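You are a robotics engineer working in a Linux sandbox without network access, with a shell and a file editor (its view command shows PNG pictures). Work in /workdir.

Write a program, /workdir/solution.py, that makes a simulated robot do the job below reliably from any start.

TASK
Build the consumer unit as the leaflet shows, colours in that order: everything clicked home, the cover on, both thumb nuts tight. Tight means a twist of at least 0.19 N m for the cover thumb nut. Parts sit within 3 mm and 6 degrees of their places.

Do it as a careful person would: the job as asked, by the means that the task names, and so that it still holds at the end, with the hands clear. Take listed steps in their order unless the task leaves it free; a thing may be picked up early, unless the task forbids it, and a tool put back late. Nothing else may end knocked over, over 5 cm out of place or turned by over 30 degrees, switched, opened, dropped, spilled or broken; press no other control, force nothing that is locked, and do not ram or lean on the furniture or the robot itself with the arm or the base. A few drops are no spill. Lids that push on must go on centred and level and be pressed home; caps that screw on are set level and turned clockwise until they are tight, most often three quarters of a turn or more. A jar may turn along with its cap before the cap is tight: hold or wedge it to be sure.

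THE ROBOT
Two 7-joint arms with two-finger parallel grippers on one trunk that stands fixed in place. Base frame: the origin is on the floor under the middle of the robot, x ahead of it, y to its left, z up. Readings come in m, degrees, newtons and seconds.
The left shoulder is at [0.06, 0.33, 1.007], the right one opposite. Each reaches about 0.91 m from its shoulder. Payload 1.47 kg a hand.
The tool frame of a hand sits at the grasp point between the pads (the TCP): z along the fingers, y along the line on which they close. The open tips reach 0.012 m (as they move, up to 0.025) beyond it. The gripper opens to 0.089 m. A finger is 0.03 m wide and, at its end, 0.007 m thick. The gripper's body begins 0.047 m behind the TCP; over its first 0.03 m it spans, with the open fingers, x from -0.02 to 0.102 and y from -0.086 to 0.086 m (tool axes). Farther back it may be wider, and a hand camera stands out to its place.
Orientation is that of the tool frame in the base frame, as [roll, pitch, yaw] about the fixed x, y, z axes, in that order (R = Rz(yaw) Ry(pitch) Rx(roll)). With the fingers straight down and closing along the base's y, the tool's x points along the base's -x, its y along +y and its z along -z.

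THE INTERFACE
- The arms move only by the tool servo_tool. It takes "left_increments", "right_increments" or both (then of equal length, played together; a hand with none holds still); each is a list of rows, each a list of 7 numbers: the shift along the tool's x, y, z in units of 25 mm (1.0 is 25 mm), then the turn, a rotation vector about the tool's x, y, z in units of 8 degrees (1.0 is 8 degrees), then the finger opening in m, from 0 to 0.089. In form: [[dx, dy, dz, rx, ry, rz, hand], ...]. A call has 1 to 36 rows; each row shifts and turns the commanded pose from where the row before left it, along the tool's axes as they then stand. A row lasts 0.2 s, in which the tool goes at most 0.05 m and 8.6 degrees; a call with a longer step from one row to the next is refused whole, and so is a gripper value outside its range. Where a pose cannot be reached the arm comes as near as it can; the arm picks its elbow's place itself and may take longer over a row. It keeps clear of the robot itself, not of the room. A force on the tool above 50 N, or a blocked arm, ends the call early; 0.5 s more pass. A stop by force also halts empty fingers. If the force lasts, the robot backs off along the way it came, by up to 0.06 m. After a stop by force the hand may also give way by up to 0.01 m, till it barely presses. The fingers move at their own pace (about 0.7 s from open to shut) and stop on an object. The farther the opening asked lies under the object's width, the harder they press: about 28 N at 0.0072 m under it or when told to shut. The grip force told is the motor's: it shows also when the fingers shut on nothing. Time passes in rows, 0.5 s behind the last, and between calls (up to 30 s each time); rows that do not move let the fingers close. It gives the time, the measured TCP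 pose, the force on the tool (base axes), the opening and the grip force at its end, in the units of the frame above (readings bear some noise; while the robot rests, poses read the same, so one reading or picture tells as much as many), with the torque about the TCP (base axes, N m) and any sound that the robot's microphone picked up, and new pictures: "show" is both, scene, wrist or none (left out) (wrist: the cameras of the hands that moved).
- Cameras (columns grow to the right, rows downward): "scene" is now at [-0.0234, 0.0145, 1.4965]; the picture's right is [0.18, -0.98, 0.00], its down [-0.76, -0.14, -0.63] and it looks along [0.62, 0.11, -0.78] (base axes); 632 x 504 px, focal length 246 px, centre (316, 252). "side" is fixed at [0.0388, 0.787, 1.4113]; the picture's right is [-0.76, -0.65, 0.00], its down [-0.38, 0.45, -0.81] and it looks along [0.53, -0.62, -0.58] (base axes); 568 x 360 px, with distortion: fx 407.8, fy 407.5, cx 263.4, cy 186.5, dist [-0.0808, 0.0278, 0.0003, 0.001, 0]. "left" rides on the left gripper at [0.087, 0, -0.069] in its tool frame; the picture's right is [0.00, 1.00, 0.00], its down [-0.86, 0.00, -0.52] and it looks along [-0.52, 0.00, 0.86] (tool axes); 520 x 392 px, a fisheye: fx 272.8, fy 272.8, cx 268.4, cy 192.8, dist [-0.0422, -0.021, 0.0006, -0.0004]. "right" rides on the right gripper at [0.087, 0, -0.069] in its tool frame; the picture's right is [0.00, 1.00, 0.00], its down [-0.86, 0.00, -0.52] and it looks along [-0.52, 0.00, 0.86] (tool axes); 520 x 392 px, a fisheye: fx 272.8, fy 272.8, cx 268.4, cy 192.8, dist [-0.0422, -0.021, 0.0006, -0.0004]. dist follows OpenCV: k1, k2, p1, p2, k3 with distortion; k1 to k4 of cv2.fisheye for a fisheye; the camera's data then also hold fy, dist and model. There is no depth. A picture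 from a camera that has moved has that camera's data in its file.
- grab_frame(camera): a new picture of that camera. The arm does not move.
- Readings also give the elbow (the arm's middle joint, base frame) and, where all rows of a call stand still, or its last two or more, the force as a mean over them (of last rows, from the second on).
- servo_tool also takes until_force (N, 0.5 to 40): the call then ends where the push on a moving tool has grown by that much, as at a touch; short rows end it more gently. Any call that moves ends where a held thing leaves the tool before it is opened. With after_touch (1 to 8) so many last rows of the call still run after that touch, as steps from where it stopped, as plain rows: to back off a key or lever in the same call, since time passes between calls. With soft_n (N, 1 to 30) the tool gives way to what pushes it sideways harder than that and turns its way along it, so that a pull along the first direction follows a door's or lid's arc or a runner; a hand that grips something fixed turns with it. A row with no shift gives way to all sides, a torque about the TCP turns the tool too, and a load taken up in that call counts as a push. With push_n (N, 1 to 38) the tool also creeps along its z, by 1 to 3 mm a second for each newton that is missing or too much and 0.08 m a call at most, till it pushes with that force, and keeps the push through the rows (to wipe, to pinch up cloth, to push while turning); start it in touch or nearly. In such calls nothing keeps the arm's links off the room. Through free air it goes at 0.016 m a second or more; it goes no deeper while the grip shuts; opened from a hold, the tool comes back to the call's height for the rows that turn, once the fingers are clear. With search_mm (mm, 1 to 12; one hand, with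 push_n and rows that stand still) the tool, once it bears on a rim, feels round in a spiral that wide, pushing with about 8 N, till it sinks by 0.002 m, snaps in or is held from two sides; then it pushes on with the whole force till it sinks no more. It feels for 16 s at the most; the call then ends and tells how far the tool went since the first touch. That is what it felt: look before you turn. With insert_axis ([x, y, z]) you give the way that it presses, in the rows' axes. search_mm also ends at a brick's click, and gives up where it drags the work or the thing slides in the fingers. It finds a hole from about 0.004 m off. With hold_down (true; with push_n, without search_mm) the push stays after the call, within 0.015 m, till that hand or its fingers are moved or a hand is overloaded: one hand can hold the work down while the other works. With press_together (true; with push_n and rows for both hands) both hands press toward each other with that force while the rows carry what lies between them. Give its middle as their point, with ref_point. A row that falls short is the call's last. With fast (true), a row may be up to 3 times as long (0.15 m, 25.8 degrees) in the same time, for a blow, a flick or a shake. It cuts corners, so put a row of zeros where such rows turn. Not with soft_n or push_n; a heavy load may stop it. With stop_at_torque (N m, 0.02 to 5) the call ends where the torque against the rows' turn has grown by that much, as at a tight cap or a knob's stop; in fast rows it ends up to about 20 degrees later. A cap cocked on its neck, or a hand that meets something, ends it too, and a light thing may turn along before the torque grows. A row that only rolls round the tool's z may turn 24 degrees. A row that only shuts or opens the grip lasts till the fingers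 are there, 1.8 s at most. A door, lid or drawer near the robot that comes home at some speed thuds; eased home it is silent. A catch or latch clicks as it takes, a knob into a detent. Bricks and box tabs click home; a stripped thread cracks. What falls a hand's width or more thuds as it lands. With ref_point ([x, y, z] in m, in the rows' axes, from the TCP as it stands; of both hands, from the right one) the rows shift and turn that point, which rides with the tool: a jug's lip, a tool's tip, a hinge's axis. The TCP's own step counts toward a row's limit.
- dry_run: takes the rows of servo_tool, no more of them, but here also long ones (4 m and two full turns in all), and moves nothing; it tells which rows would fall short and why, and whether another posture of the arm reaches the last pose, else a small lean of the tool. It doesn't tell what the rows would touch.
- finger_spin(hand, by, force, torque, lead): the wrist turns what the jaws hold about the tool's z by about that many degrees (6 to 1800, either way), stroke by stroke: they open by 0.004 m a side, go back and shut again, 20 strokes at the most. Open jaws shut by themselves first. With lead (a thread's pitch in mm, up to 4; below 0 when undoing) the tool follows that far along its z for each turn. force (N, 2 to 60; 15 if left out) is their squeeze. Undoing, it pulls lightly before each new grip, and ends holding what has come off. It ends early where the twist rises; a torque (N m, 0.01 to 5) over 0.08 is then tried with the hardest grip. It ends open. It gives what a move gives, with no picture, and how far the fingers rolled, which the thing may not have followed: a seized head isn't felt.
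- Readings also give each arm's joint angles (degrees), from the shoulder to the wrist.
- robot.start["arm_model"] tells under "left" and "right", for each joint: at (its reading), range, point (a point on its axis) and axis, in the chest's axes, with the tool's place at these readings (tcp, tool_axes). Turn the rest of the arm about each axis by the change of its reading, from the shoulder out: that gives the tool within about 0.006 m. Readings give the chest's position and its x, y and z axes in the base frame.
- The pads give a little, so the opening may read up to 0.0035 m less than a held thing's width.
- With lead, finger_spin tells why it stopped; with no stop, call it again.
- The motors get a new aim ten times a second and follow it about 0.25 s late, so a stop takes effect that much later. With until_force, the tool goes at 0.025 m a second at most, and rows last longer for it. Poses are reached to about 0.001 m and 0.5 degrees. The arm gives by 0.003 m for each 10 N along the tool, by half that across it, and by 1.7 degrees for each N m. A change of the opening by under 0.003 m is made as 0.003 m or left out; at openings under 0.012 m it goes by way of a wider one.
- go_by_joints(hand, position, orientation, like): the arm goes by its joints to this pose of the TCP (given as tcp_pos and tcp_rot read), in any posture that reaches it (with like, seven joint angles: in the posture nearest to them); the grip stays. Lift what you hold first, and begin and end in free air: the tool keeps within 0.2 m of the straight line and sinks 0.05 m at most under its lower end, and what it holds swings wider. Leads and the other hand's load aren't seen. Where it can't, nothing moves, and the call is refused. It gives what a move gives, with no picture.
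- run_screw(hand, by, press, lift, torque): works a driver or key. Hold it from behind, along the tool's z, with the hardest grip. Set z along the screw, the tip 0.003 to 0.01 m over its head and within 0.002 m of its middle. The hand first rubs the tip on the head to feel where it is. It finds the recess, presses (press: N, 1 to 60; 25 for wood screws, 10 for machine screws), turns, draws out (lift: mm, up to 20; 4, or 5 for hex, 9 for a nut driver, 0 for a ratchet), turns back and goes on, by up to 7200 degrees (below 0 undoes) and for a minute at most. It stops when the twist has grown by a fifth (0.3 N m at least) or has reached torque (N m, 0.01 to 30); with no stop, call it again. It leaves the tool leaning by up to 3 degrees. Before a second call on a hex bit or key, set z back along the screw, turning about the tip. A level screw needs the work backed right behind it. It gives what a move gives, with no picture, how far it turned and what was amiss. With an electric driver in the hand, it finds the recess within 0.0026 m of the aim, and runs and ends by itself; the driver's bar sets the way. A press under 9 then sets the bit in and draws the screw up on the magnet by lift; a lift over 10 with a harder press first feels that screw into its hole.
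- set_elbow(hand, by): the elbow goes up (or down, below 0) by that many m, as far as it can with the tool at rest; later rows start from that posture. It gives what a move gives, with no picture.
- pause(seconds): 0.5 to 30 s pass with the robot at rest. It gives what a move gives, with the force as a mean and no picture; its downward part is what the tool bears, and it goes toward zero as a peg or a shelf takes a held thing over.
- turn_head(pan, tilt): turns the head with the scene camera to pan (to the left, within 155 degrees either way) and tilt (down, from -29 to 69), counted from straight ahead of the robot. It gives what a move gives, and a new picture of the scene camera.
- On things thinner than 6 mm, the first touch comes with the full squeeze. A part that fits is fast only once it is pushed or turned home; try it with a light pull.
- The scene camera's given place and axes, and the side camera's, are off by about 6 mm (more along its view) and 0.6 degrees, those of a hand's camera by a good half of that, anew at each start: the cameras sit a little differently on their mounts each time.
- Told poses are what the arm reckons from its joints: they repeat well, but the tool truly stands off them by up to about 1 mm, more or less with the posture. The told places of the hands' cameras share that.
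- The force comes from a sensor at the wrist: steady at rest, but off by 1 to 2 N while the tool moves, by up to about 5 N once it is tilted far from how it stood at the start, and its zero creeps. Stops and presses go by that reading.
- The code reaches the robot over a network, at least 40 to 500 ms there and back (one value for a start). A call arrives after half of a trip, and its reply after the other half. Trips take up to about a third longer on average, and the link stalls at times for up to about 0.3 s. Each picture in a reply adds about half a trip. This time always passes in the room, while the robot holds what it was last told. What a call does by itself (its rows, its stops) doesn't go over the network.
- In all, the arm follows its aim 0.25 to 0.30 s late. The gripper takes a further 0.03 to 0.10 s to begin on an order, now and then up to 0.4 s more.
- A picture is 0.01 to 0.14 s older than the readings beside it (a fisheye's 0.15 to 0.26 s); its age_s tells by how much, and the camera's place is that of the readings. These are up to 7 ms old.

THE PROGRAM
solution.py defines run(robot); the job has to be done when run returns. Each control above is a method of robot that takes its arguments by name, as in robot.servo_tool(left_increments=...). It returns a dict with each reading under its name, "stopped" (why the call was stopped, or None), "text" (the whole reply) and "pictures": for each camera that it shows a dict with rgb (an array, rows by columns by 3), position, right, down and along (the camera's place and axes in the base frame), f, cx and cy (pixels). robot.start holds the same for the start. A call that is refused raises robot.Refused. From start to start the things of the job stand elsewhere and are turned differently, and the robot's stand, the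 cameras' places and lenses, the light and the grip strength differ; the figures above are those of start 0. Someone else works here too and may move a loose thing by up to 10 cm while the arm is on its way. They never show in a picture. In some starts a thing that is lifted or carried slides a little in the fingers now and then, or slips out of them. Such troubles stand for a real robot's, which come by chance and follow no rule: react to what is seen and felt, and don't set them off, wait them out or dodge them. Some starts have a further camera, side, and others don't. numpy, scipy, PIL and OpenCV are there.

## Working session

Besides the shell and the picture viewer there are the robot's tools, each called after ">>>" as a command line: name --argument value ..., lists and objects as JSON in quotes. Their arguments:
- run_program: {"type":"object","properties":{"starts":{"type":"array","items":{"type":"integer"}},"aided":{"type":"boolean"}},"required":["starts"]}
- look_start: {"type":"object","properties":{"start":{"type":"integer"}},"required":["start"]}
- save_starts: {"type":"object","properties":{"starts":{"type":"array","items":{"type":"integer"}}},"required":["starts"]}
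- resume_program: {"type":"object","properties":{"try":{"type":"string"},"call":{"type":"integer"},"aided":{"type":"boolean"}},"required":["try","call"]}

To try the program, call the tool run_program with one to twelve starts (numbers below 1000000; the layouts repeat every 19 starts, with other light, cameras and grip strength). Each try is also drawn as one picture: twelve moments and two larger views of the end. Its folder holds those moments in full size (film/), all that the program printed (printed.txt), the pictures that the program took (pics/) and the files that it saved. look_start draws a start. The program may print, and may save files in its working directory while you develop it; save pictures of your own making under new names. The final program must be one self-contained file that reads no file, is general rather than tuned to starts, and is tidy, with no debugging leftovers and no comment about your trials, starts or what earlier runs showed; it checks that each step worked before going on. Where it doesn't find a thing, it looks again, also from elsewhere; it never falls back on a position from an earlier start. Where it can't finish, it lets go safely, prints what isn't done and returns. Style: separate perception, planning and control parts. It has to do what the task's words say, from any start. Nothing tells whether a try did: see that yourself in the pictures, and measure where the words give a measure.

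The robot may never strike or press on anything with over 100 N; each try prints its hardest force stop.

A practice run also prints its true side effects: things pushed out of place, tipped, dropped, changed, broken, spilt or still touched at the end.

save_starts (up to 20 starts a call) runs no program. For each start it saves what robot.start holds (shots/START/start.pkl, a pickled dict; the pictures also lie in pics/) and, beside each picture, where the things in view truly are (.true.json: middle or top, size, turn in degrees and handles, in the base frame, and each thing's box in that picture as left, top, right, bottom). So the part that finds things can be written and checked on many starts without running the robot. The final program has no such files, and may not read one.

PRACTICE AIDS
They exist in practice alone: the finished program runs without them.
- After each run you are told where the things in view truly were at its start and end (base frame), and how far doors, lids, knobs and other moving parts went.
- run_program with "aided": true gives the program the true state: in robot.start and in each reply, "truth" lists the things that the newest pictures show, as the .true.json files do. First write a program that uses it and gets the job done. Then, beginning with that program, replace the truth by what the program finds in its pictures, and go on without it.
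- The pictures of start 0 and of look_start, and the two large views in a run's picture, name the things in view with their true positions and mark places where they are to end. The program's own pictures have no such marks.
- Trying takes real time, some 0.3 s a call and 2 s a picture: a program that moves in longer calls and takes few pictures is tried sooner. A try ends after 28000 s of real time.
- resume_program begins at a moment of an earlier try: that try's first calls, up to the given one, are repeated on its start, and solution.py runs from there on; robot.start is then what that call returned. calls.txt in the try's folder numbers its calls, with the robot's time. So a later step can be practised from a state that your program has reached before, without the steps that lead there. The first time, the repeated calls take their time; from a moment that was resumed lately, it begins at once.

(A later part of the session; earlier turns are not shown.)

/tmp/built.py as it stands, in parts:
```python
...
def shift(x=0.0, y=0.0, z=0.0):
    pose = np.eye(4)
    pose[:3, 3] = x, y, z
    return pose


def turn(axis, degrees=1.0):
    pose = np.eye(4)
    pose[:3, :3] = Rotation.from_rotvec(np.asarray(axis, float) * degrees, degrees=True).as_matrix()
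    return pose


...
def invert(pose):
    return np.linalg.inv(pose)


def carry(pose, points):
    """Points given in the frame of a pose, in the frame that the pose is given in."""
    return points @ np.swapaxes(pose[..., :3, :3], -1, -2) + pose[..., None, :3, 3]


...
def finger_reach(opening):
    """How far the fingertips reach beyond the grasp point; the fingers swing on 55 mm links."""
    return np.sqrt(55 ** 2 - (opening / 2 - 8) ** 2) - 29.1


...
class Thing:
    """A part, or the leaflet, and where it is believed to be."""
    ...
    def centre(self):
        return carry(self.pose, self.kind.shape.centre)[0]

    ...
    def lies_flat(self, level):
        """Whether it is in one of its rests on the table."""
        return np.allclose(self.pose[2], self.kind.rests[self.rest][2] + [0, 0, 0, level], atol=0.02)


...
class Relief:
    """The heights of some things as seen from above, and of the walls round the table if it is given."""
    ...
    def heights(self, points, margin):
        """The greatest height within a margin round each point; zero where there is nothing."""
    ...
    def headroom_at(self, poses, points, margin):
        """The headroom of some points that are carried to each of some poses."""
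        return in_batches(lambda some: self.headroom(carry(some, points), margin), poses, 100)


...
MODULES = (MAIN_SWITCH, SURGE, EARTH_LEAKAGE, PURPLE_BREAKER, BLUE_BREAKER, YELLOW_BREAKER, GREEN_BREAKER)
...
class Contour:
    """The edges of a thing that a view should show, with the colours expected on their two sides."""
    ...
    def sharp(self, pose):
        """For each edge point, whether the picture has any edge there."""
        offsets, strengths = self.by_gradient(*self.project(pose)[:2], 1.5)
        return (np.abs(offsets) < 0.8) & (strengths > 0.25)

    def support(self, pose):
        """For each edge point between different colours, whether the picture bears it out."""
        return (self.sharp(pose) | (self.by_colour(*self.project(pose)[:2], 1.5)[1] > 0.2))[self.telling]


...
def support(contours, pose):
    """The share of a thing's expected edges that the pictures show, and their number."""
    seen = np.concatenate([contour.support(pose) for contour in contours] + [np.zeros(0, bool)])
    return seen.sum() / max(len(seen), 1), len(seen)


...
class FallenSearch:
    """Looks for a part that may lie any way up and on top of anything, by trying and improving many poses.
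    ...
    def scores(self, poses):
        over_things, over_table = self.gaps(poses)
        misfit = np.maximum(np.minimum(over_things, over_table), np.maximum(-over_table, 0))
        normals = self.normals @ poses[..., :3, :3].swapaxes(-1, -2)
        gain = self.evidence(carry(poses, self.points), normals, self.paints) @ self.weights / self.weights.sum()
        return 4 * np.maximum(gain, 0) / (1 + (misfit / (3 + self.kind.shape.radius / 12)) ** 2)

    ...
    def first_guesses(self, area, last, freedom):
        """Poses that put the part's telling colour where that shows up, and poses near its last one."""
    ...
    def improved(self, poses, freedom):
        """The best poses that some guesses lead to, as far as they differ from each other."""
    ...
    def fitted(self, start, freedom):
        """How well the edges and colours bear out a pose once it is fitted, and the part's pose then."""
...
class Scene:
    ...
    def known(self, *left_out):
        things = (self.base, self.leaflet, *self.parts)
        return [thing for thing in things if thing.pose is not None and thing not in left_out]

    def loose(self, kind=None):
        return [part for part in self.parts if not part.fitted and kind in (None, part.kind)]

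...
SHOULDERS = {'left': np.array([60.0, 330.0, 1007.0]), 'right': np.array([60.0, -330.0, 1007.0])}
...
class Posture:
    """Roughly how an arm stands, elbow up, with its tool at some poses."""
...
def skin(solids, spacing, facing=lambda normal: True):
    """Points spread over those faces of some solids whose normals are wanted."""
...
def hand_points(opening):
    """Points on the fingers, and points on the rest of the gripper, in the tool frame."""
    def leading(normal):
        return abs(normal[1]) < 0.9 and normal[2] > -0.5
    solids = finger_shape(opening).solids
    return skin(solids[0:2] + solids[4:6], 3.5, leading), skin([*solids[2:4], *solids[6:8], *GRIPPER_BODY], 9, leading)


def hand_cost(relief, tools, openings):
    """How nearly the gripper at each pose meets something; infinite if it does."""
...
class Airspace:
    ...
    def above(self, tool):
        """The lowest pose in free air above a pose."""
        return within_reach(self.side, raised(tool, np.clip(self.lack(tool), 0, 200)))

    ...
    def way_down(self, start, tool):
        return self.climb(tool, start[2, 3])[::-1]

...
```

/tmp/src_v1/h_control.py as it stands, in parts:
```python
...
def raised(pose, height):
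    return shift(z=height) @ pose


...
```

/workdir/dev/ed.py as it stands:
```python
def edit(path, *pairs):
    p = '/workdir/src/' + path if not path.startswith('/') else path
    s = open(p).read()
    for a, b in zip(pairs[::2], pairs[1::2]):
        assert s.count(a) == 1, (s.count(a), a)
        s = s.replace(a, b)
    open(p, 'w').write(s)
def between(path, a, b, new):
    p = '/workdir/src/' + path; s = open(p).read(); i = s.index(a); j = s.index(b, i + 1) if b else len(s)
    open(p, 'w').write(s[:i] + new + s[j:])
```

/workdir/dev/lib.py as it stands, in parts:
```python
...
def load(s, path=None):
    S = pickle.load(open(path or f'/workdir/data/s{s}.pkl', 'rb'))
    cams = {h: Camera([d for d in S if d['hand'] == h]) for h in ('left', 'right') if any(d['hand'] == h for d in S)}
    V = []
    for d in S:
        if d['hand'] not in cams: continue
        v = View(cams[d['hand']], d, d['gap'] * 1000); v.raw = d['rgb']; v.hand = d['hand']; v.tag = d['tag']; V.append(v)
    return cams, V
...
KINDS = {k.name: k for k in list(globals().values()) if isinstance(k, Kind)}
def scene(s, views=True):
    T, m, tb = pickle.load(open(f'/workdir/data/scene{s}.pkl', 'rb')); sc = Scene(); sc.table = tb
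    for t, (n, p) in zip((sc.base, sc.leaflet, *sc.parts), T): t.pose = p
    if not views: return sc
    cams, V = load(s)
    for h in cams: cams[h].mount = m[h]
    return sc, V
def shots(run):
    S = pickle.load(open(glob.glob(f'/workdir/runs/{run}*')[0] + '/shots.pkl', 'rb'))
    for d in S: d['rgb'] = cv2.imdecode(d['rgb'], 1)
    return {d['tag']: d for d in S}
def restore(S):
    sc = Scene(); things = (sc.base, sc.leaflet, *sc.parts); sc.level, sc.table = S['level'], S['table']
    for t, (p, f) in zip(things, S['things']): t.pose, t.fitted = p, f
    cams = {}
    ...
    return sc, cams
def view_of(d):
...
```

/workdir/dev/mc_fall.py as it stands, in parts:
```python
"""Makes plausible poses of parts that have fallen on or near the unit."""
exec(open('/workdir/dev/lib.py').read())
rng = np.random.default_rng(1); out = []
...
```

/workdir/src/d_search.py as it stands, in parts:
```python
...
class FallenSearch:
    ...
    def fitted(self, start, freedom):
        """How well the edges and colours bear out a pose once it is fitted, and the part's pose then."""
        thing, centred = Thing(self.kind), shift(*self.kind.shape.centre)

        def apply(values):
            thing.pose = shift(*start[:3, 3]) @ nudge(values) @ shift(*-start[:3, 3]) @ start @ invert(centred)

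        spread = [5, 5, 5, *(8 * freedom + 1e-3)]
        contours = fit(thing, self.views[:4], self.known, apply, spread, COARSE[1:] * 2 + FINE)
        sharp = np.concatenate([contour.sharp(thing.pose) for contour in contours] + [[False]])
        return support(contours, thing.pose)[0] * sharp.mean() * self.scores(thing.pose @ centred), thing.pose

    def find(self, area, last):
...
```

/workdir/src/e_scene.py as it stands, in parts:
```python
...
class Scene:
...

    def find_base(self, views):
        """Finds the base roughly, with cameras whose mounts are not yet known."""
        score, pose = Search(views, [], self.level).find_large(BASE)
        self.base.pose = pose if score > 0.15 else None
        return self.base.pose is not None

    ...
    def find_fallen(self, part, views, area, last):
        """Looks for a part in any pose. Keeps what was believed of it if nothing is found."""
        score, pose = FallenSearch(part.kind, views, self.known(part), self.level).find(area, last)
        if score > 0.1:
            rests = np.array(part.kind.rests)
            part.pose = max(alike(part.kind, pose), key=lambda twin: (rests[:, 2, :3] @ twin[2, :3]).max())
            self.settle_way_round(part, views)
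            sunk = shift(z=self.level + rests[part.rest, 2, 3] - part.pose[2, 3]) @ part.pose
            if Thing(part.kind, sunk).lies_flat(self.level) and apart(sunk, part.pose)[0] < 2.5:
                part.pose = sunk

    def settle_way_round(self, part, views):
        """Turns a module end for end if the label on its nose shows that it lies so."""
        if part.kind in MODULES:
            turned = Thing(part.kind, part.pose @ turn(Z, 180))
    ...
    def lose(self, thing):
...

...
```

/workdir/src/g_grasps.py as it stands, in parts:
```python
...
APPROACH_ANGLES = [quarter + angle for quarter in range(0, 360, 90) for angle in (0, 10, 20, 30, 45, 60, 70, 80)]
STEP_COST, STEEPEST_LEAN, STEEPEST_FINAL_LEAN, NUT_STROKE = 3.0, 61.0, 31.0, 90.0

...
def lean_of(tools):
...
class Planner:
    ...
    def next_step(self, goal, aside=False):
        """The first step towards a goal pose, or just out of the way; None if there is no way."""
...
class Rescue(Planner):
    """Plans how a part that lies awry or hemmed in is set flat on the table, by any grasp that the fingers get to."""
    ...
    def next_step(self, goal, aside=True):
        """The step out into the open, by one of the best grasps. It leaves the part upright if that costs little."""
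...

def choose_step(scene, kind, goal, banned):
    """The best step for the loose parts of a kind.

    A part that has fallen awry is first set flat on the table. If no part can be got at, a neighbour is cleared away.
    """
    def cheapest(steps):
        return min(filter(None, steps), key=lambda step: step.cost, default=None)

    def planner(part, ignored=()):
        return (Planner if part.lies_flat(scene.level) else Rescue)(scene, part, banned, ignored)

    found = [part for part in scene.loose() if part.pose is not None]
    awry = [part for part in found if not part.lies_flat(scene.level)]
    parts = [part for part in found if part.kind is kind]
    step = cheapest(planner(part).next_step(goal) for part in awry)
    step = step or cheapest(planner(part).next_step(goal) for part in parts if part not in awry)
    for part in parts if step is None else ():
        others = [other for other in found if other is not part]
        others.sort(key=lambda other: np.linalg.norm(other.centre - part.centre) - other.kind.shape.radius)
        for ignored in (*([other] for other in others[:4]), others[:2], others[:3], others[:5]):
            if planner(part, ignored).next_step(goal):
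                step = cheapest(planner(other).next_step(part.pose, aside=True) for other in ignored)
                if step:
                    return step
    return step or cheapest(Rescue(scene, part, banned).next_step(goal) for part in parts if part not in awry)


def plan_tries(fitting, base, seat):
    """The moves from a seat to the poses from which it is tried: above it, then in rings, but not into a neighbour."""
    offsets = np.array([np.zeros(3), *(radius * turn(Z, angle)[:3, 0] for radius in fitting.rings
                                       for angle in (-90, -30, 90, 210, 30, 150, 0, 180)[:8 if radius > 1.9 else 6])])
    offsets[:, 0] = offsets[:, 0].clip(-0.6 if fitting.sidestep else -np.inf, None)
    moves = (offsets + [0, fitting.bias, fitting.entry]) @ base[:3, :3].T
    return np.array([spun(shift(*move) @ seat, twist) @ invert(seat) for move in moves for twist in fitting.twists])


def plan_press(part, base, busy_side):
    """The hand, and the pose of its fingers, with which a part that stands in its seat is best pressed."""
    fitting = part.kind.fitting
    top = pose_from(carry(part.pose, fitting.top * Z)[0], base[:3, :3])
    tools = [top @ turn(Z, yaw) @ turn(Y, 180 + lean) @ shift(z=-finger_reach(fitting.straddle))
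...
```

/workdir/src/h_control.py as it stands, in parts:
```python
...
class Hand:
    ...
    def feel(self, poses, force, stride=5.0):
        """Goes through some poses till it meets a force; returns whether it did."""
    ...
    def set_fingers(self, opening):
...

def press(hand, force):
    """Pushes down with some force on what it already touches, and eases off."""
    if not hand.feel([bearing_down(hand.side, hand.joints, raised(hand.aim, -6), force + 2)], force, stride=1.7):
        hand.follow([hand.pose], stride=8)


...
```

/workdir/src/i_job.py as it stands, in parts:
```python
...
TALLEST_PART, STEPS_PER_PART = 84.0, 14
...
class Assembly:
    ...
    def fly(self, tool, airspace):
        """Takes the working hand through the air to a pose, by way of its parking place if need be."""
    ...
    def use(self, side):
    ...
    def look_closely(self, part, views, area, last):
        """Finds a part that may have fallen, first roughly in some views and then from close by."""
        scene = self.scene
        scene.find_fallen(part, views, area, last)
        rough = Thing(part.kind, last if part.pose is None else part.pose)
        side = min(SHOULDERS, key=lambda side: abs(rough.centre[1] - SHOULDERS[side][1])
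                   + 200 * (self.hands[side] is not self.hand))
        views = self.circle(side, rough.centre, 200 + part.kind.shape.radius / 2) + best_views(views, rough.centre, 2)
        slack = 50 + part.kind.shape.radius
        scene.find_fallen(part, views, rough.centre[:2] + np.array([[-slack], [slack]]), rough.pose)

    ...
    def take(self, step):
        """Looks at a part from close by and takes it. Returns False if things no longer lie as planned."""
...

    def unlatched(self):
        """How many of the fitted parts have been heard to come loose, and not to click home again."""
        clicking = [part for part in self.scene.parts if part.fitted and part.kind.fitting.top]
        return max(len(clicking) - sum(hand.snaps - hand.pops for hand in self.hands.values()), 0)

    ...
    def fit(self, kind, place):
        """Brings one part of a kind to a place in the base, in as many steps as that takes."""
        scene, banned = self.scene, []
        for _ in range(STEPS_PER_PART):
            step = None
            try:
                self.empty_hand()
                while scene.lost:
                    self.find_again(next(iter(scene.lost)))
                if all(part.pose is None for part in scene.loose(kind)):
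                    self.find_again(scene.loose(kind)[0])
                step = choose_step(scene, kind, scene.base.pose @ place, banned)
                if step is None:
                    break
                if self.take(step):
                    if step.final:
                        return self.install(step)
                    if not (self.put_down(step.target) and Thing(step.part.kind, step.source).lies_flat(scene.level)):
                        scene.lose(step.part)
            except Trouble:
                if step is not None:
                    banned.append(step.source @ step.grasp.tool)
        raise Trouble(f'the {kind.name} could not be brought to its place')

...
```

View /workdir/v/a.png

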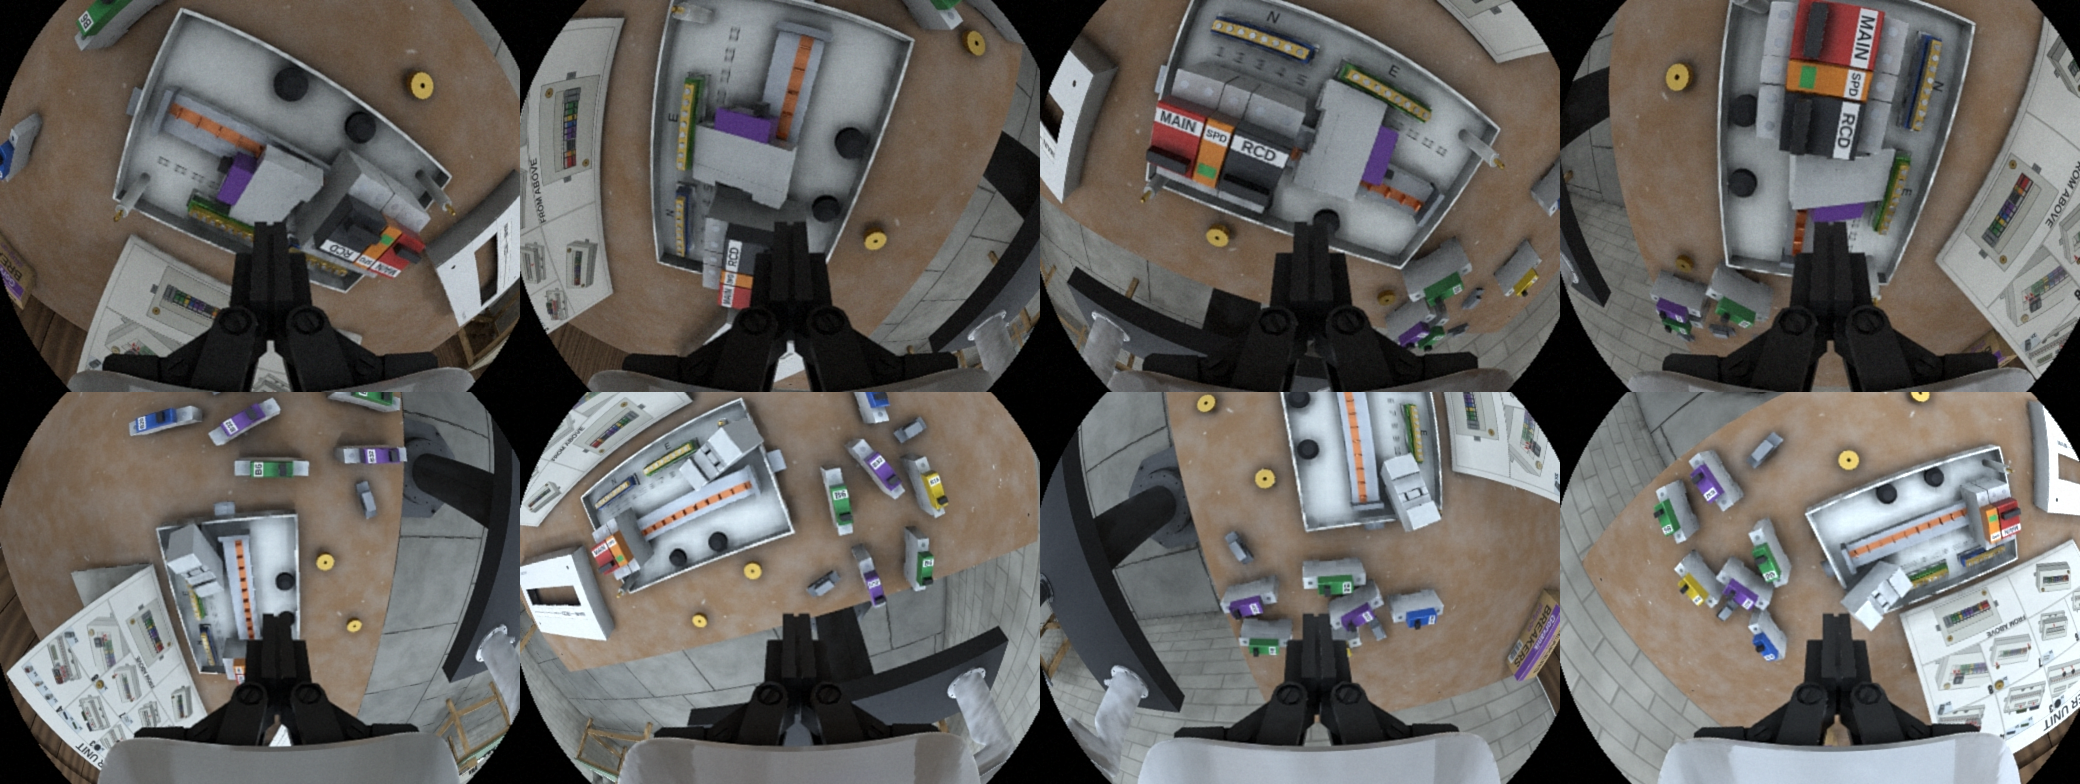

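```bash
cd /workdir && export OMP_NUM_THREADS=1 OPENBLAS_NUM_THREADS=1 && cat > /tmp/t5.py <<'E'
exec(open('/workdir/dev/lib.py').read())
run, kindname = sys.argv[1:3]; D = shots(run); keys = sorted(D)
for n in map(int, sys.argv[3:]):
    ks = [k for k in keys if k <= n][-4:]; sc = restore(D[ks[-1]]['state'])[0]; V = [view_of(D[k])[1] for k in ks]
    part = [p for p in sc.loose(KINDS[kindname]) if p.pose is None or 1][0 if len(sc.loose(KINDS[kindname])) == 1 else [p.pose is None for p in sc.loose(KINDS[kindname])].index(True)]
    last = list(D[ks[-1]]['state']['lost'].values())[0]
    F = FallenSearch(part.kind, V, sc.known(part), sc.level); c = carry(last, part.kind.shape.centre)[0]
    area = c[:2] + np.array([[-110], [110]]); out = []; t = time.time()
    for freedom in (Z, np.ones(3)):
        for start in F.improved(F.first_guesses(area, last, freedom), freedom)[:6]:
            s, pose = F.fitted(start, freedom); th = Thing(part.kind, pose); C = [Contour(v, th, F.known) for v in V]; C = [x for x in C if len(x.points)]
            sh = np.concatenate([x.sharp(pose) for x in C] + [[False]])
            out.append((s, support(C, pose), sh.mean(), len(sh), F.scores(pose @ shift(*part.kind.shape.centre)), th.centre.round(), pose[2, :3]))
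    print(n, 't%.0f' % (time.time() - t))
    for o in sorted(out, key=lambda o: -o[0])[:3] + sorted(out, key=lambda o: -o[2])[:1]: print('   %.3f sup %.2f/%d sharp %.2f/%d gain %.2f' % (o[0], *o[1], *o[2:5]), *o[5:])
E
(python /tmp/t5.py 033_start90 "earth leakage module" 418 441 470 497 511 565 > /tmp/a.txt 2>&1 & (python /tmp/t5.py 033_start91 "green breaker" 760 785; python /tmp/t5.py 032_start85 "main switch" 214 237;  python /tmp/t5.py 033_start93 "main switch" 278; python /tmp/t5.py 033_start91 "purple breaker" 424) > /tmp/b.txt 2>&1; wait); cat /tmp/a.txt /tmp/b.txt
```

```text
418 t8
   0.036 sup 0.88/256 sharp 0.26/1872 gain 0.16 [725.  26. 777.] [ 0.8  -0.17 -0.58]
   0.027 sup 0.48/499 sharp 0.22/2203 gain 0.26 [724.  29. 784.] [ 0.38 -0.61 -0.69]
   0.022 sup 0.64/218 sharp 0.19/1634 gain 0.18 [736.  27. 780.] [ 0.13 -0.72 -0.68]
   0.007 sup 0.49/131 sharp 0.31/1393 gain 0.05 [733.  26. 781.] [ 0.  0. -1.]
441 t8
   0.029 sup 1.00/171 sharp 0.79/1258 gain 0.04 [731.  27. 783.] [ 0.01  0.43 -0.9 ]
   0.021 sup 0.70/359 sharp 0.20/2009 gain 0.15 [729.  28. 777.] [ 0.39 -0.4  -0.83]
   0.008 sup 0.66/338 sharp 0.24/1435 gain 0.05 [727.  22. 790.] [-0.55  0.31 -0.77]
   0.029 sup 1.00/171 sharp 0.79/1258 gain 0.04 [731.  27. 783.] [ 0.01  0.43 -0.9 ]
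470 t8
   0.035 sup 0.57/431 sharp 0.23/2165 gain 0.26 [727.  28. 781.] [ 0.46 -0.62 -0.64]
   0.021 sup 0.47/508 sharp 0.19/2196 gain 0.21 [723.  29. 786.] [ 0.43 -0.59 -0.68]
   0.019 sup 0.46/499 sharp 0.18/2176 gain 0.22 [724.  29. 785.] [ 0.42 -0.61 -0.68]
   0.008 sup 0.56/338 sharp 0.31/1691 gain 0.05 [724.  27. 785.] [ 0.9   0.32 -0.28]
497 t8
   0.017 sup 0.76/383 sharp 0.19/1972 gain 0.12 [729.  28. 778.] [ 0.35 -0.29 -0.89]
   0.013 sup 0.69/229 sharp 0.21/1673 gain 0.09 [729.  30. 776.] [ 0.28 -0.22 -0.94]
   0.008 sup 0.68/165 sharp 0.21/1197 gain 0.06 [728.  32. 778.] [-0. -0. -1.]
   0.000 sup 1.00/164 sharp 0.80/1256 gain 0.00 [731.  27. 783.] [-0.01 -0.43 -0.9 ]
511 t8
   0.011 sup 0.53/239 sharp 0.18/1140 gain 0.12 [728.  38. 782.] [ 0.  0. -1.]
   0.011 sup 0.50/210 sharp 0.17/1144 gain 0.13 [728.  36. 779.] [-0.  0. -1.]
   0.009 sup 0.59/215 sharp 0.17/1226 gain 0.09 [730.  39. 780.] [-0.17  0.23 -0.96]
   0.005 sup 0.68/234 sharp 0.19/1239 gain 0.04 [734.  36. 783.] [ 0.22  0.07 -0.97]
565 t9
   0.013 sup 0.51/235 sharp 0.21/1138 gain 0.12 [728.  38. 782.] [ 0.  0. -1.]
   0.011 sup 0.51/209 sharp 0.17/1144 gain 0.13 [728.  36. 779.] [-0.  0. -1.]
   0.008 sup 0.62/229 sharp 0.18/1228 gain 0.07 [730.  40. 780.] [-0.18  0.26 -0.95]
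   0.013 sup 0.51/235 sharp 0.21/1138 gain 0.12 [728.  38. 782.] [ 0.  0. -1.]
760 t9
   0.000 sup 0.24/714 sharp 0.14/1587 gain 0.00 [641. 173. 815.] [ 1. -0.  0.]
   0.000 sup 0.05/597 sharp 0.08/1248 gain 0.00 [592. 203. 801.] [ 0. -1. -0.]
   0.000 sup 0.18/631 sharp 0.14/1255 gain 0.00 [673. 192. 880.] [ 0. -1. -0.]
   0.000 sup 0.24/1081 sharp 0.17/2271 gain 0.00 [637. 123. 860.] [-0.13 -0.02  0.99]
785 t8
   0.000 sup 0.24/695 sharp 0.15/1586 gain 0.00 [641. 173. 815.] [ 1. -0. -0.]
   0.000 sup 0.07/608 sharp 0.09/1262 gain 0.00 [594. 204. 802.] [ 0. -1. -0.]
   0.000 sup 0.18/619 sharp 0.16/1238 gain 0.00 [672. 192. 880.] [ 0. -1. -0.]
   0.000 sup 0.21/873 sharp 0.16/1990 gain 0.00 [637. 127. 864.] [0.05 0.03 1.  ]
214 t8
   0.006 sup 0.27/927 sharp 0.16/1449 gain 0.13 [423.  13. 780.] [ 0. -1. -0.]
   0.005 sup 0.26/994 sharp 0.12/1536 gain 0.15 [423.  32. 780.] [ 0. -1.  0.]
   0.005 sup 0.33/978 sharp 0.12/1532 gain 0.12 [424.  26. 768.] [-0.01 -0.63 -0.77]
   0.003 sup 0.34/1091 sharp 0.19/1710 gain 0.04 [408.   9. 771.] [-0.41 -0.91  0.08]
237 t7
   0.004 sup 0.29/1150 sharp 0.12/1786 gain 0.12 [421. 127. 776.] [-0. -1. -0.]
   0.004 sup 0.22/1232 sharp 0.10/1863 gain 0.19 [401. 159. 775.] [-0.63 -0.77 -0.03]
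   0.001 sup 0.19/1048 sharp 0.06/1615 gain 0.11 [402. 146. 759.] [-0.94 -0.26 -0.2 ]
   0.000 sup 0.38/973 sharp 0.14/1517 gain 0.00 [422. 144. 749.] [-0.  0. -1.]
278 t9
   0.214 sup 0.93/632 sharp 0.77/1740 gain 0.30 [715. 126. 780.] [-0.89 -0.14 -0.43]
   0.214 sup 0.93/632 sharp 0.77/1740 gain 0.30 [715. 126. 780.] [-0.89 -0.14 -0.43]
   0.204 sup 0.97/654 sharp 0.79/1744 gain 0.27 [715. 126. 780.] [ 0.89  0.14 -0.42]
   0.204 sup 0.97/654 sharp 0.79/1744 gain 0.27 [715. 126. 780.] [ 0.89  0.14 -0.42]
Traceback (most recent call last):
  File "/tmp/t5.py", line 5, in <module>
    part = [p for p in sc.loose(KINDS[kindname]) if p.pose is None or 1][0 if len(sc.loose(KINDS[kindname])) == 1 else [p.pose is None for p in sc.loose(KINDS[kindname])].index(True)]
                                                                                                                       ~~~~~~~~~~~~~~~~~~~~~~~~~~~~~~~~~~~~~~~~~~~~~~~~~~~~~~~~~^^^^^^
ValueError: True is not in list
```

```bash
cd /workdir && export OMP_NUM_THREADS=1 OPENBLAS_NUM_THREADS=1 && cat > /tmp/e5.py <<'E'
exec(open('dev/ed.py').read())
edit('d_search.py', '''        """How well the edges and colours bear out a pose once it is fitted, and the part's pose then."""
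''', '''        """How well the edges and colours bear out a pose once it is fitted, and the part's pose then.

        A module may show nothing but white on white, so its edges alone will do where nothing else is known to be.
        """
''', '''        sharp = np.concatenate([contour.sharp(thing.pose) for contour in contours] + [[False]])
        return support(contours, thing.pose)[0] * sharp.mean() * self.scores(thing.pose @ centred), thing.pose
''', '''        sharp = np.concatenate([contour.sharp(thing.pose) for contour in contours] + [[False]]).mean()
        by_edges = self.kind in MODULES and self.relief.heights(thing.centre, 2) < thing.centre[2]
        likely = self.scores(thing.pose @ centred) + by_edges * max(sharp - 0.5, 0)
        return support(contours, thing.pose)[0] * sharp * likely, thing.pose
''')
edit('e_scene.py', '''        """Looks for a part in any pose. Keeps what was believed of it if nothing is found."""
''', '''        """Looks for a part in any pose; keeps what was believed of it if nothing is found. Returns the best guess."""
''', '''                part.pose = sunk

''', '''                part.pose = sunk
        guess = pose if score > 0.015 else last
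        return guess if part.pose is None else part.pose

''', '''    def find_base(self, views):
''', '''    def due(self, kind):
        """The parts to be dealt with next: those that have fallen awry or, if none has, the loose ones of a kind."""
        found = [part for part in self.loose() if part.pose is not None]
        return [part for part in found if not part.lies_flat(self.level)] or [p for p in found if p.kind is kind]

    def find_base(self, views):
''')
between('g_grasps.py', 'def choose_step(', 'def plan_tries(', '''def choose_step(scene, kind, goal, banned):
    """The best step for the parts that are due. If none of them can be got at, a neighbour is cleared away."""
    def cheapest(steps):
        return min(filter(None, steps), key=lambda step: step.cost, default=None)

    def planner(part, ignored=()):
        return (Planner if part.lies_flat(scene.level) else Rescue)(scene, part, banned, ignored)

    parts = scene.due(kind)
    step = cheapest(planner(part).next_step(goal) for part in parts)
    for part in parts if step is None else ():
        others = [other for other in scene.loose() if other.pose is not None and other is not part]
        others.sort(key=lambda other: np.linalg.norm(other.centre - part.centre) - other.kind.shape.radius)
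        for ignored in (*([other] for other in others[:4]), others[:2], others[:3], others[:5]):
            if planner(part, ignored).next_step(goal):
                step = cheapest(planner(other).next_step(part.pose, aside=True) for other in ignored)
                if step:
                    return step
    return step or cheapest(Rescue(scene, part, banned).next_step(goal) for part in parts)


def plan_drag(scene, part, choice):
    """How a part that no grasp can get at is drawn towards the open: the hand, its pose on the part and the shift.

    The choice picks one of the three best directions. Returns None if the fingers cannot be set on the part.
    """
    relief, own, radius = Relief(scene.known(part), scene.table), Relief([part]), part.kind.shape.radius
    pulls = DRAG * np.array([(scene.base.pose @ turn(Z, angle))[:3, 0] for angle in range(0, 360, 45)])
    way = carry(part.pose, skin(part.kind.shape.solids, 4)) + np.linspace(0.2 * pulls, pulls, 5)[:, :, None]
    blocked = np.mean(way[..., 2] < relief.heights(way, 1.0) - 3, axis=(0, 2))
    ends = part.centre + pulls
    cramped = np.mean([np.maximum(relief.heights(ends, round(radius) + gap) - ends[:, 2], 0) for gap in (0, 20, 40)], 0)
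    brink = np.array([cv2.pointPolygonTest(scene.table, tuple(end[:2]), True) for end in ends])
    pull = pulls[np.argsort(1000 * blocked + cramped + 10 * np.maximum(radius + 40 - brink, 0))[choice % 3]]
    tools = np.array([shift(*part.centre) @ turn(Z, yaw) @ turn(Y, 180 + lean) @ shift(offset, 0, -finger_reach(0))
                      for yaw in YAWS for lean in range(-30, 31, 10) for offset in (-9, 0, 9)])
    tools[:, 2, 3] -= own.headroom_at(tools, hand_points(0)[0], 1.0)
    cost = sum(hand_cost(relief, raised(shift(*share * pull) @ tools, -2), (0,)) for share in (0, 0.3, 0.6, 1))
    costs = [Posture(side, tools).cost() + Posture(side, shift(*pull) @ tools).cost() + cost + lean_of(tools) / 10
             for side in SHOULDERS]
    side, best = divmod(np.argmin(costs), len(tools))
    return (list(SHOULDERS)[side], tools[best], pull) if np.isfinite(np.min(costs)) else None


''')
edit('g_grasps.py', '''STEP_COST, STEEPEST_LEAN, STEEPEST_FINAL_LEAN, NUT_STROKE = 3.0, 61.0, 31.0, 90.0''', '''STEP_COST, STEEPEST_LEAN, STEEPEST_FINAL_LEAN, NUT_STROKE, DRAG = 3.0, 61.0, 31.0, 90.0, 40.0''')
edit('h_control.py', '''def press(hand, force):
''', '''def draw_along(hand, way_down, pull):
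    """Sets the fingertips on a part, which they should touch at the end of a way, and draws it along."""
    if hand.feel([*way_down, raised(way_down[-1], -8)], 4, stride=3):
        hand.feel([shift(*pull) @ raised(hand.aim, -2.5)], 15)


def press(hand, force):
''')
edit('i_job.py', '''        scene.find_fallen(part, views, area, last)
        rough = Thing(part.kind, last if part.pose is None else part.pose)
''', '''        rough = Thing(part.kind, scene.find_fallen(part, views, area, last))
''', '''    def unlatched(self):
''', '''    def drag(self, part, choice):
        """Draws a part that cannot be taken towards the open. Returns whether there was a way to."""
        plan = plan_drag(self.scene, part, choice)
        if plan is not None:
            side, tool, pull = plan
            hand, airspace = self.use(side), self.airspace(over_all=True)
            self.fly(airspace.above(tool), airspace)
            hand.set_fingers(0)
            self.scene.lose(part)
            draw_along(hand, airspace.way_down(hand.aim, tool), pull)
        return plan is not None

    def unlatched(self):
''', '''        for _ in range(STEPS_PER_PART):
''', '''        for attempt in range(STEPS_PER_PART):
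''', '''                if step is None:
                    break
                if self.take(step):
''', '''                if step is None:
                    if not any(self.drag(part, attempt) for part in scene.due(kind)):
                        break
                elif self.take(step):
''')
E
python /tmp/e5.py; cat > /tmp/t6.py <<'E'
exec(open('/workdir/dev/lib.py').read())
F = pickle.load(open('/workdir/data/falls.pkl', 'rb'))
cases = [pickle.load(open('/workdir/runs/033_start93/states.pkl','rb'))[465]] + [F[i] for i in (41, 105, 108, 112, 138, 129)]
for S in cases:
    sc, _ = restore(S); p = sc.due(None)[0]; B = invert(sc.base.pose)
    print(p.kind.name, carry(B, p.centre)[0].round())
    for c in range(3):
        t = time.time(); r = plan_drag(sc, p, c)
        if r is None: print('   none'); continue
        pose = p.pose; p.pose = shift(*r[2]) @ pose; st = Rescue(sc, p).next_step(None); p.pose = pose
        print('   ', r[0], 'lean %.0f' % lean_of(r[1]), (B[:3, :3] @ r[2]).round(), 'then', st and st.grasp.width, '%.1f' % (time.time() - t))
E
python /tmp/t6.py
```

```text
purple breaker [22. 12. 29.]
    right lean 10 [40. -0.  0.] then 49.5 4.0
    left lean 10 [ 28. -28.   0.] then 49.5 1.0
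    left lean 10 [ -0. -40.   0.] then 49.5 1.0
earth bar [168.  43.   7.]
    right lean 0 [ 0. 40.  0.] then 80.0 2.8
    right lean 0 [ 28. -28.   0.] then 24.5 0.9
    right lean 10 [40.  0.  0.] then None 0.3
blanking plate [-63. 113.   9.]
   none
   none
   none
thumb nut [-156.  -24.   12.]
    left lean 10 [-28.  28.   0.] then 24.0 1.7
    left lean 10 [-40.   0.   0.] then 24.0 1.4
    left lean 10 [-28. -28.   0.] then 24.0 1.3
thumb nut [-64. 113.  12.]
   none
   none
   none
blanking plate [ 16. -51.  77.]
    left lean 0 [ -0. -40.   0.] then 19.6 1.9
    left lean 0 [-28. -28.   0.] then 19.6 1.1
    left lean 0 [ 28. -28.   0.] then 19.6 1.2
neutral bar [104.  45.  15.]
    left lean 10 [-40.   0.   0.] then 24.5 2.6
    left lean 20 [-28.  28.   0.] then None 0.3
    left lean 20 [ 28. -28.   0.] then 80.0 0.8
```

```bash
cd /workdir && ls && ls dev src && wc -l src/*.py && awk 'length>120' src/*.py | head && cat dev/mk.py && cat dev/debug.py
```

```text
data
dev
pics
runs
shots
solution.py
src
src_024
src_025
src_027
src_028
src_032
start0
v
dev:
ba.py
base.py
brief.py
cam.py
chk_give.py
cov6.py
crop_at.py
debug.py
dims.py
e1.py
e10.py
e2.py
e3.py
e4.py
e5.py
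e6.py
e7.py
e8.py
e9.py
ed.py
err_check.py
err_hand.py
fit.py
fitbase.py
fitk.py
fitparts.py
ins.py
kin.py
lib.py
mc_fall.py
mc_plan.py
mem.py
mem2.py
mem3.py
mk.py
plan_all.py
plan_flip.py
pushes.py
see_all.py
shade.py
shade2.py
shade3.py
shade4.py
shade5.py
shade6.py
sheet.py
show.py
show2.py
show3.py
show4.py
truth_of.py
up.py
x_drift.py
x_drop.py
x_elbow.py
x_fall.py
x_map.py
x_short.py
x_stiff.py
x_tight.py

src:
a_geometry.py
b_parts.py
c_vision.py
d_search.py
e_scene.py
f_planning.py
g_grasps.py
h_control.py
i_job.py
   197 src/a_geometry.py
   279 src/b_parts.py
   294 src/c_vision.py
   315 src/d_search.py
   181 src/e_scene.py
   206 src/f_planning.py
   339 src/g_grasps.py
   255 src/h_control.py
   304 src/i_job.py
  2370 total
"""mk.py [run-folder call] [+extra.py]: builds solution.py with the development wrapper; 'final' builds it bare."""
import sys, glob, pickle, base64
src = ''.join(open(f).read() for f in sorted(glob.glob('/workdir/src/*.py')))
args = [a for a in sys.argv[1:] if not a.startswith('+')]
if args != ['final']:
    state, n0 = None, 0
    if args:
        n0 = int(args[1]); S = pickle.load(open(f'/workdir/{args[0]}/states.pkl', 'rb'))[n0]; state = base64.b64encode(pickle.dumps(S)).decode()
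    src += open('/workdir/dev/debug.py').read() + f'STATE, N0 = {state!r}, {n0}\n'
    src += ''.join(open(a[1:]).read() for a in sys.argv[1:] if a.startswith('+'))
compile(src, 'solution.py', 'exec'); open('/workdir/solution.py', 'w').write(src)


# ---- development wrapper
import pickle, base64, time, traceback
np.set_printoptions(precision=1, suppress=True, linewidth=200)
LOG = open('log.txt', 'w')
def log(*a): print(*a, file=LOG, flush=True)
KINDS = {k.name: k for k in list(globals().values()) if isinstance(k, Kind)}
class Spy:
    def __init__(s, robot, n0): s.r, s.n, s.clock, s.start, s.Refused, s.last = robot, n0, 0, robot.start, robot.Refused, None
    def __getattr__(s, name):
        f = getattr(s.r, name)
        def g(**kw):
            s.n += 1
            try: r = f(**kw)
            except s.Refused as e: log('      #%d %s REFUSED' % (s.n, name), str(e)[:200]); raise
            if 'clock' in r: s.clock = r['clock']; s.last = r
            extra = [l[:150] for l in r['text'].split('\n') if l and not l.startswith(('clock', 'left_', 'right_', 'chest', 'head pan', 'left joints', 'right joints', 'every row', 'truth', 'stops so far')) and 'as much as was asked' not in l]
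            if extra: log('      #%d %s' % (s.n, name), extra)
            return r
        return g
def dump_state(A):
    sc = A.scene; things = (sc.base, sc.leaflet, *sc.parts)
    return dict(n=G['spy'].n, level=sc.level, table=sc.table, things=[(t.pose, t.fitted) for t in things], lost={things.index(t): v for t, v in sc.lost.items()},
                busy=A.hand and A.hand.side, hands={h: (x.aim, x.opening, x.camera.__dict__) for h, x in A.hands.items()})
def load_state(A, S):
    sc = A.scene; things = (sc.base, sc.leaflet, *sc.parts); sc.level, sc.table = S['level'], S['table']
    for t, (p, f) in zip(things, S['things']): t.pose, t.fitted = p, f
    sc.lost = {things[i]: v for i, v in S['lost'].items()}; A.hand = A.hands.get(S['busy'])
    for h, (aim, op, cam) in S['hands'].items():
        x = A.hands[h]; x.aim, x.opening = aim, op; x.camera = Camera.__new__(Camera); x.camera.__dict__.update(cam)
def wrap(cls, name, before=None, after=None):
    f = getattr(cls, name) if not isinstance(cls, dict) else cls[name]
    def g(*a, **k):
        c = before(*a, **k) if before else None
        try: r = f(*a, **k)
        except Trouble as e:
            if not getattr(e, 'told', 0): log('   TROUBLE in', name, e); e.told = 1
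            raise
        if after: after(c, r, *a, **k)
        return r
    if isinstance(cls, dict): cls[name] = g
    else: setattr(cls, name, g)
def delta(a, b):
    d = invert(a) @ b; return np.r_[d[:3, 3], rotation_vector(d)]
STATES, SHOTS, G = {}, [], {}
def b_plan(*a):
    G.pop('verbose', 0); STATES[G['spy'].n] = dump_state(G['A']); return time.process_time()
def a_plan(t, st, sc, kind, *r):
    G.pop('seat', 0); R = G['spy']
    if st is None: return log('#%d NO PLAN' % R.n, kind.name)
    g = st.grasp; a, b = st.source @ g.tool, st.target @ g.tool
    log(f'#{R.n} t{R.clock:.0f} {st.part.kind.name} r{st.part.rest} {st.source[:2, 3].round()} {st.side} w{g.width:.0f} lean {lean_of(a):.0f}/{lean_of(b):.0f} roll {Posture(st.side, a).roll:.0f}/{Posture(st.side, b).roll:.0f}',
        'FINAL' if st.final else f'-> {st.target[:2, 3].round()}', 'tip', (g.tool @ shift(z=finger_reach(g.width)))[:3, 3], f'c{st.cost:.1f} cpu{time.process_time() - t:.1f}')
wrap(globals(), 'choose_step', b_plan, a_plan)
def a_snap(c, r, h):
    d = dict(r[0]); A = G['A']; d.update(hand=h.side, gap=r[1] / 1000, tag=h.robot.n, state=dump_state(A) if all(x.camera for x in A.hands.values()) else None, truth=h.robot.last.get('truth'),
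        held=A.held and (A.scene.parts.index(A.held.part), A.held.grasp.tool, A.held.grasp.width))
    d['rgb'] = cv2.imencode('.png', d['rgb'])[1]; SHOTS.append(d)
wrap(Hand, 'snap', None, a_snap)
def a_swing(c, r, h, tool, joints, *a):
    if np.abs(h.joints - joints).max() > 12 or apart(h.pose, tool)[0] > 3: log('      swing #%d off' % h.robot.n, joints.round(), h.joints.round(), np.round(apart(h.pose, tool), 1))
wrap(Hand, 'swing', None, a_swing)
wrap(Scene, 'check', lambda s, v, t: t.pose, lambda p, r, s, v, t: log('   check #%d' % G['spy'].n, 'lost' if t.pose is None else delta(p, t.pose), [x.kind.name for x in s.lost] or ''))
wrap(Scene, 'track_base', lambda s, v: s.base.pose, lambda p, r, s, v: log('   base #%d' % G['spy'].n, delta(p, s.base.pose)[[0, 1, 5]], s.base.pose[:2, 3]))
def a_feel(c, r, h, poses, force, stride=5):
    if 'seat' in G: log('     feel', force, r, G['A'].scene.base.pose[:3, :3].T @ (h.pose - G['seat'])[:3, 3], 'CLICK' * (h.snaps > c), 'gap %.1f' % h.gap, 'tilt %.1f' % apart(h.pose, poses[-1])[1], 'F', h.force)
    elif r and (force > 3 or abs(h.height_over(poses[-1]) - 10) > 1.5): log('     feel', force, 'stopped %.1f above' % h.height_over(poses[-1]))
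wrap(Hand, 'feel', lambda h, *a, **k: h.snaps, a_feel)
wrap(Scene, 'confirm', lambda s, v, p: p.pose, lambda c, r, s, v, p: log('   confirm #%d' % G['spy'].n, r, np.round(G['support'], 2), delta(c, p.pose), *true_of(p)))
def a_tight(c, r, S, idle, readings): log('     tighten', r, 'stroke', G.get('strokes'), 'angle %.0f gap %.1f' % (S.angle, S.hand.gap), ' '.join('%.2f' % x for x in readings[c:]))
wrap(Screwing, 'tighten', lambda S, i, r: len(r), a_tight)
def a_turn(c, r, S, angle, *a, **k):
    if k: G['strokes'] += 1; G['nutlog'].append('%.0f/%.0f' % (np.linalg.norm(S.hand.force), S.hand.gap * 10 - 230))
wrap(Screwing, 'turn_to', None, a_turn)
wrap(Screwing, 'run', lambda S, t: G.update(strokes=0, nutlog=[], seat=S.seat), lambda c, r, S, t: log('     force/gap', *G['nutlog'], 't%.0f' % G['spy'].clock))
def true_of(thing):
    c = [(np.array(t['centre']) * 1000 - thing.centre, t['tilt']) for t in G['spy'].last.get('truth', []) if thing.kind.name.split()[0] in t['name']]
    return min(c, key=lambda c: np.linalg.norm(c[0]), default='')
_support = support
def support(contours, pose):
    G['support'] = r = _support(contours, pose); return r
wrap(Scene, 'track_in_hand', None, lambda c, r, s, t, v, g: log('   inhand', delta(g.tool, invert(t.pose) @ v.tool), np.round(G['support'], 2), 'NONE' if r is None else 'used' * (r is not g.tool), 'true', *true_of(Thing(t.kind, v.tool @ invert(g.tool)))))
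for fn in ('click_home', 'lower_over', 'press_home'):
    if fn in globals(): wrap(globals(), fn, lambda h, seat, *a: G.update(seat=seat), lambda *a: G.pop('seat', 0))
wrap(globals(), 'pick_up', lambda *a: G.pop('seat', 0), lambda c, r, h, tool, w: abs(h.gap - w) > 0.6 and log('   picked gap %.1f' % h.gap))
wrap(Assembly, 'press_on', lambda A, p: log('   press on', p.kind.name), lambda c, r, A, p: log('   pressed', A.hand.side, 'lean %.0f' % lean_of(A.hand.aim), r))
for fn in ('take', 'install', 'put_down', 'empty_hand', 'park'): wrap(Assembly, fn)
wrap(Assembly, 'find_again', lambda A, t: A.scene.lost.get(t), lambda c, r, A, t: log('   found again #%d' % G['spy'].n, t.kind.name, c is not None and c[:2, 3], '->', *([None] if t.pose is None else (t.centre, t.rest, 'flat' if t.lies_flat(A.scene.level) else t.pose[2, :3].round(2).tolist(), *true_of(t)))))
wrap(FallenSearch, 'find', None, lambda c, r, F, *a: log('     fallen #%d %.2f' % (G['spy'].n, r[0]), Thing(F.kind, r[1]).centre, r[1][2, :3].round(2).tolist()))
def a_survey(c, r, A):
    sc = A.scene; log('survey: level', sc.level, 'base', sc.base.pose[:2, 3], 'missing', [t.kind.name for t in (sc.leaflet, *sc.parts) if t.pose is None], 'cpu %.0f' % time.process_time())
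wrap(Assembly, 'survey', None, a_survey)
_init = Assembly.__init__
def init(A, robot):
    _init(A, robot); G['A'] = A
    if STATE: load_state(A, pickle.loads(base64.b64decode(STATE)))
Assembly.__init__ = init
_run = run
def run(robot):
    spy = G['spy'] = Spy(robot, N0)
    try: _run(spy)
    except Exception: log(traceback.format_exc()[-700:]); print('EXC', traceback.format_exc()[-100:])
    log('end #%d t%.0f cpu %.0f' % (spy.n, spy.clock, time.process_time()), 'loose', [p.kind.name for p in G['A'].scene.loose()], 'unlatched', G['A'].unlatched())
    pickle.dump(STATES, open('states.pkl', 'wb')); pickle.dump(SHOTS, open('shots.pkl', 'wb'))
```

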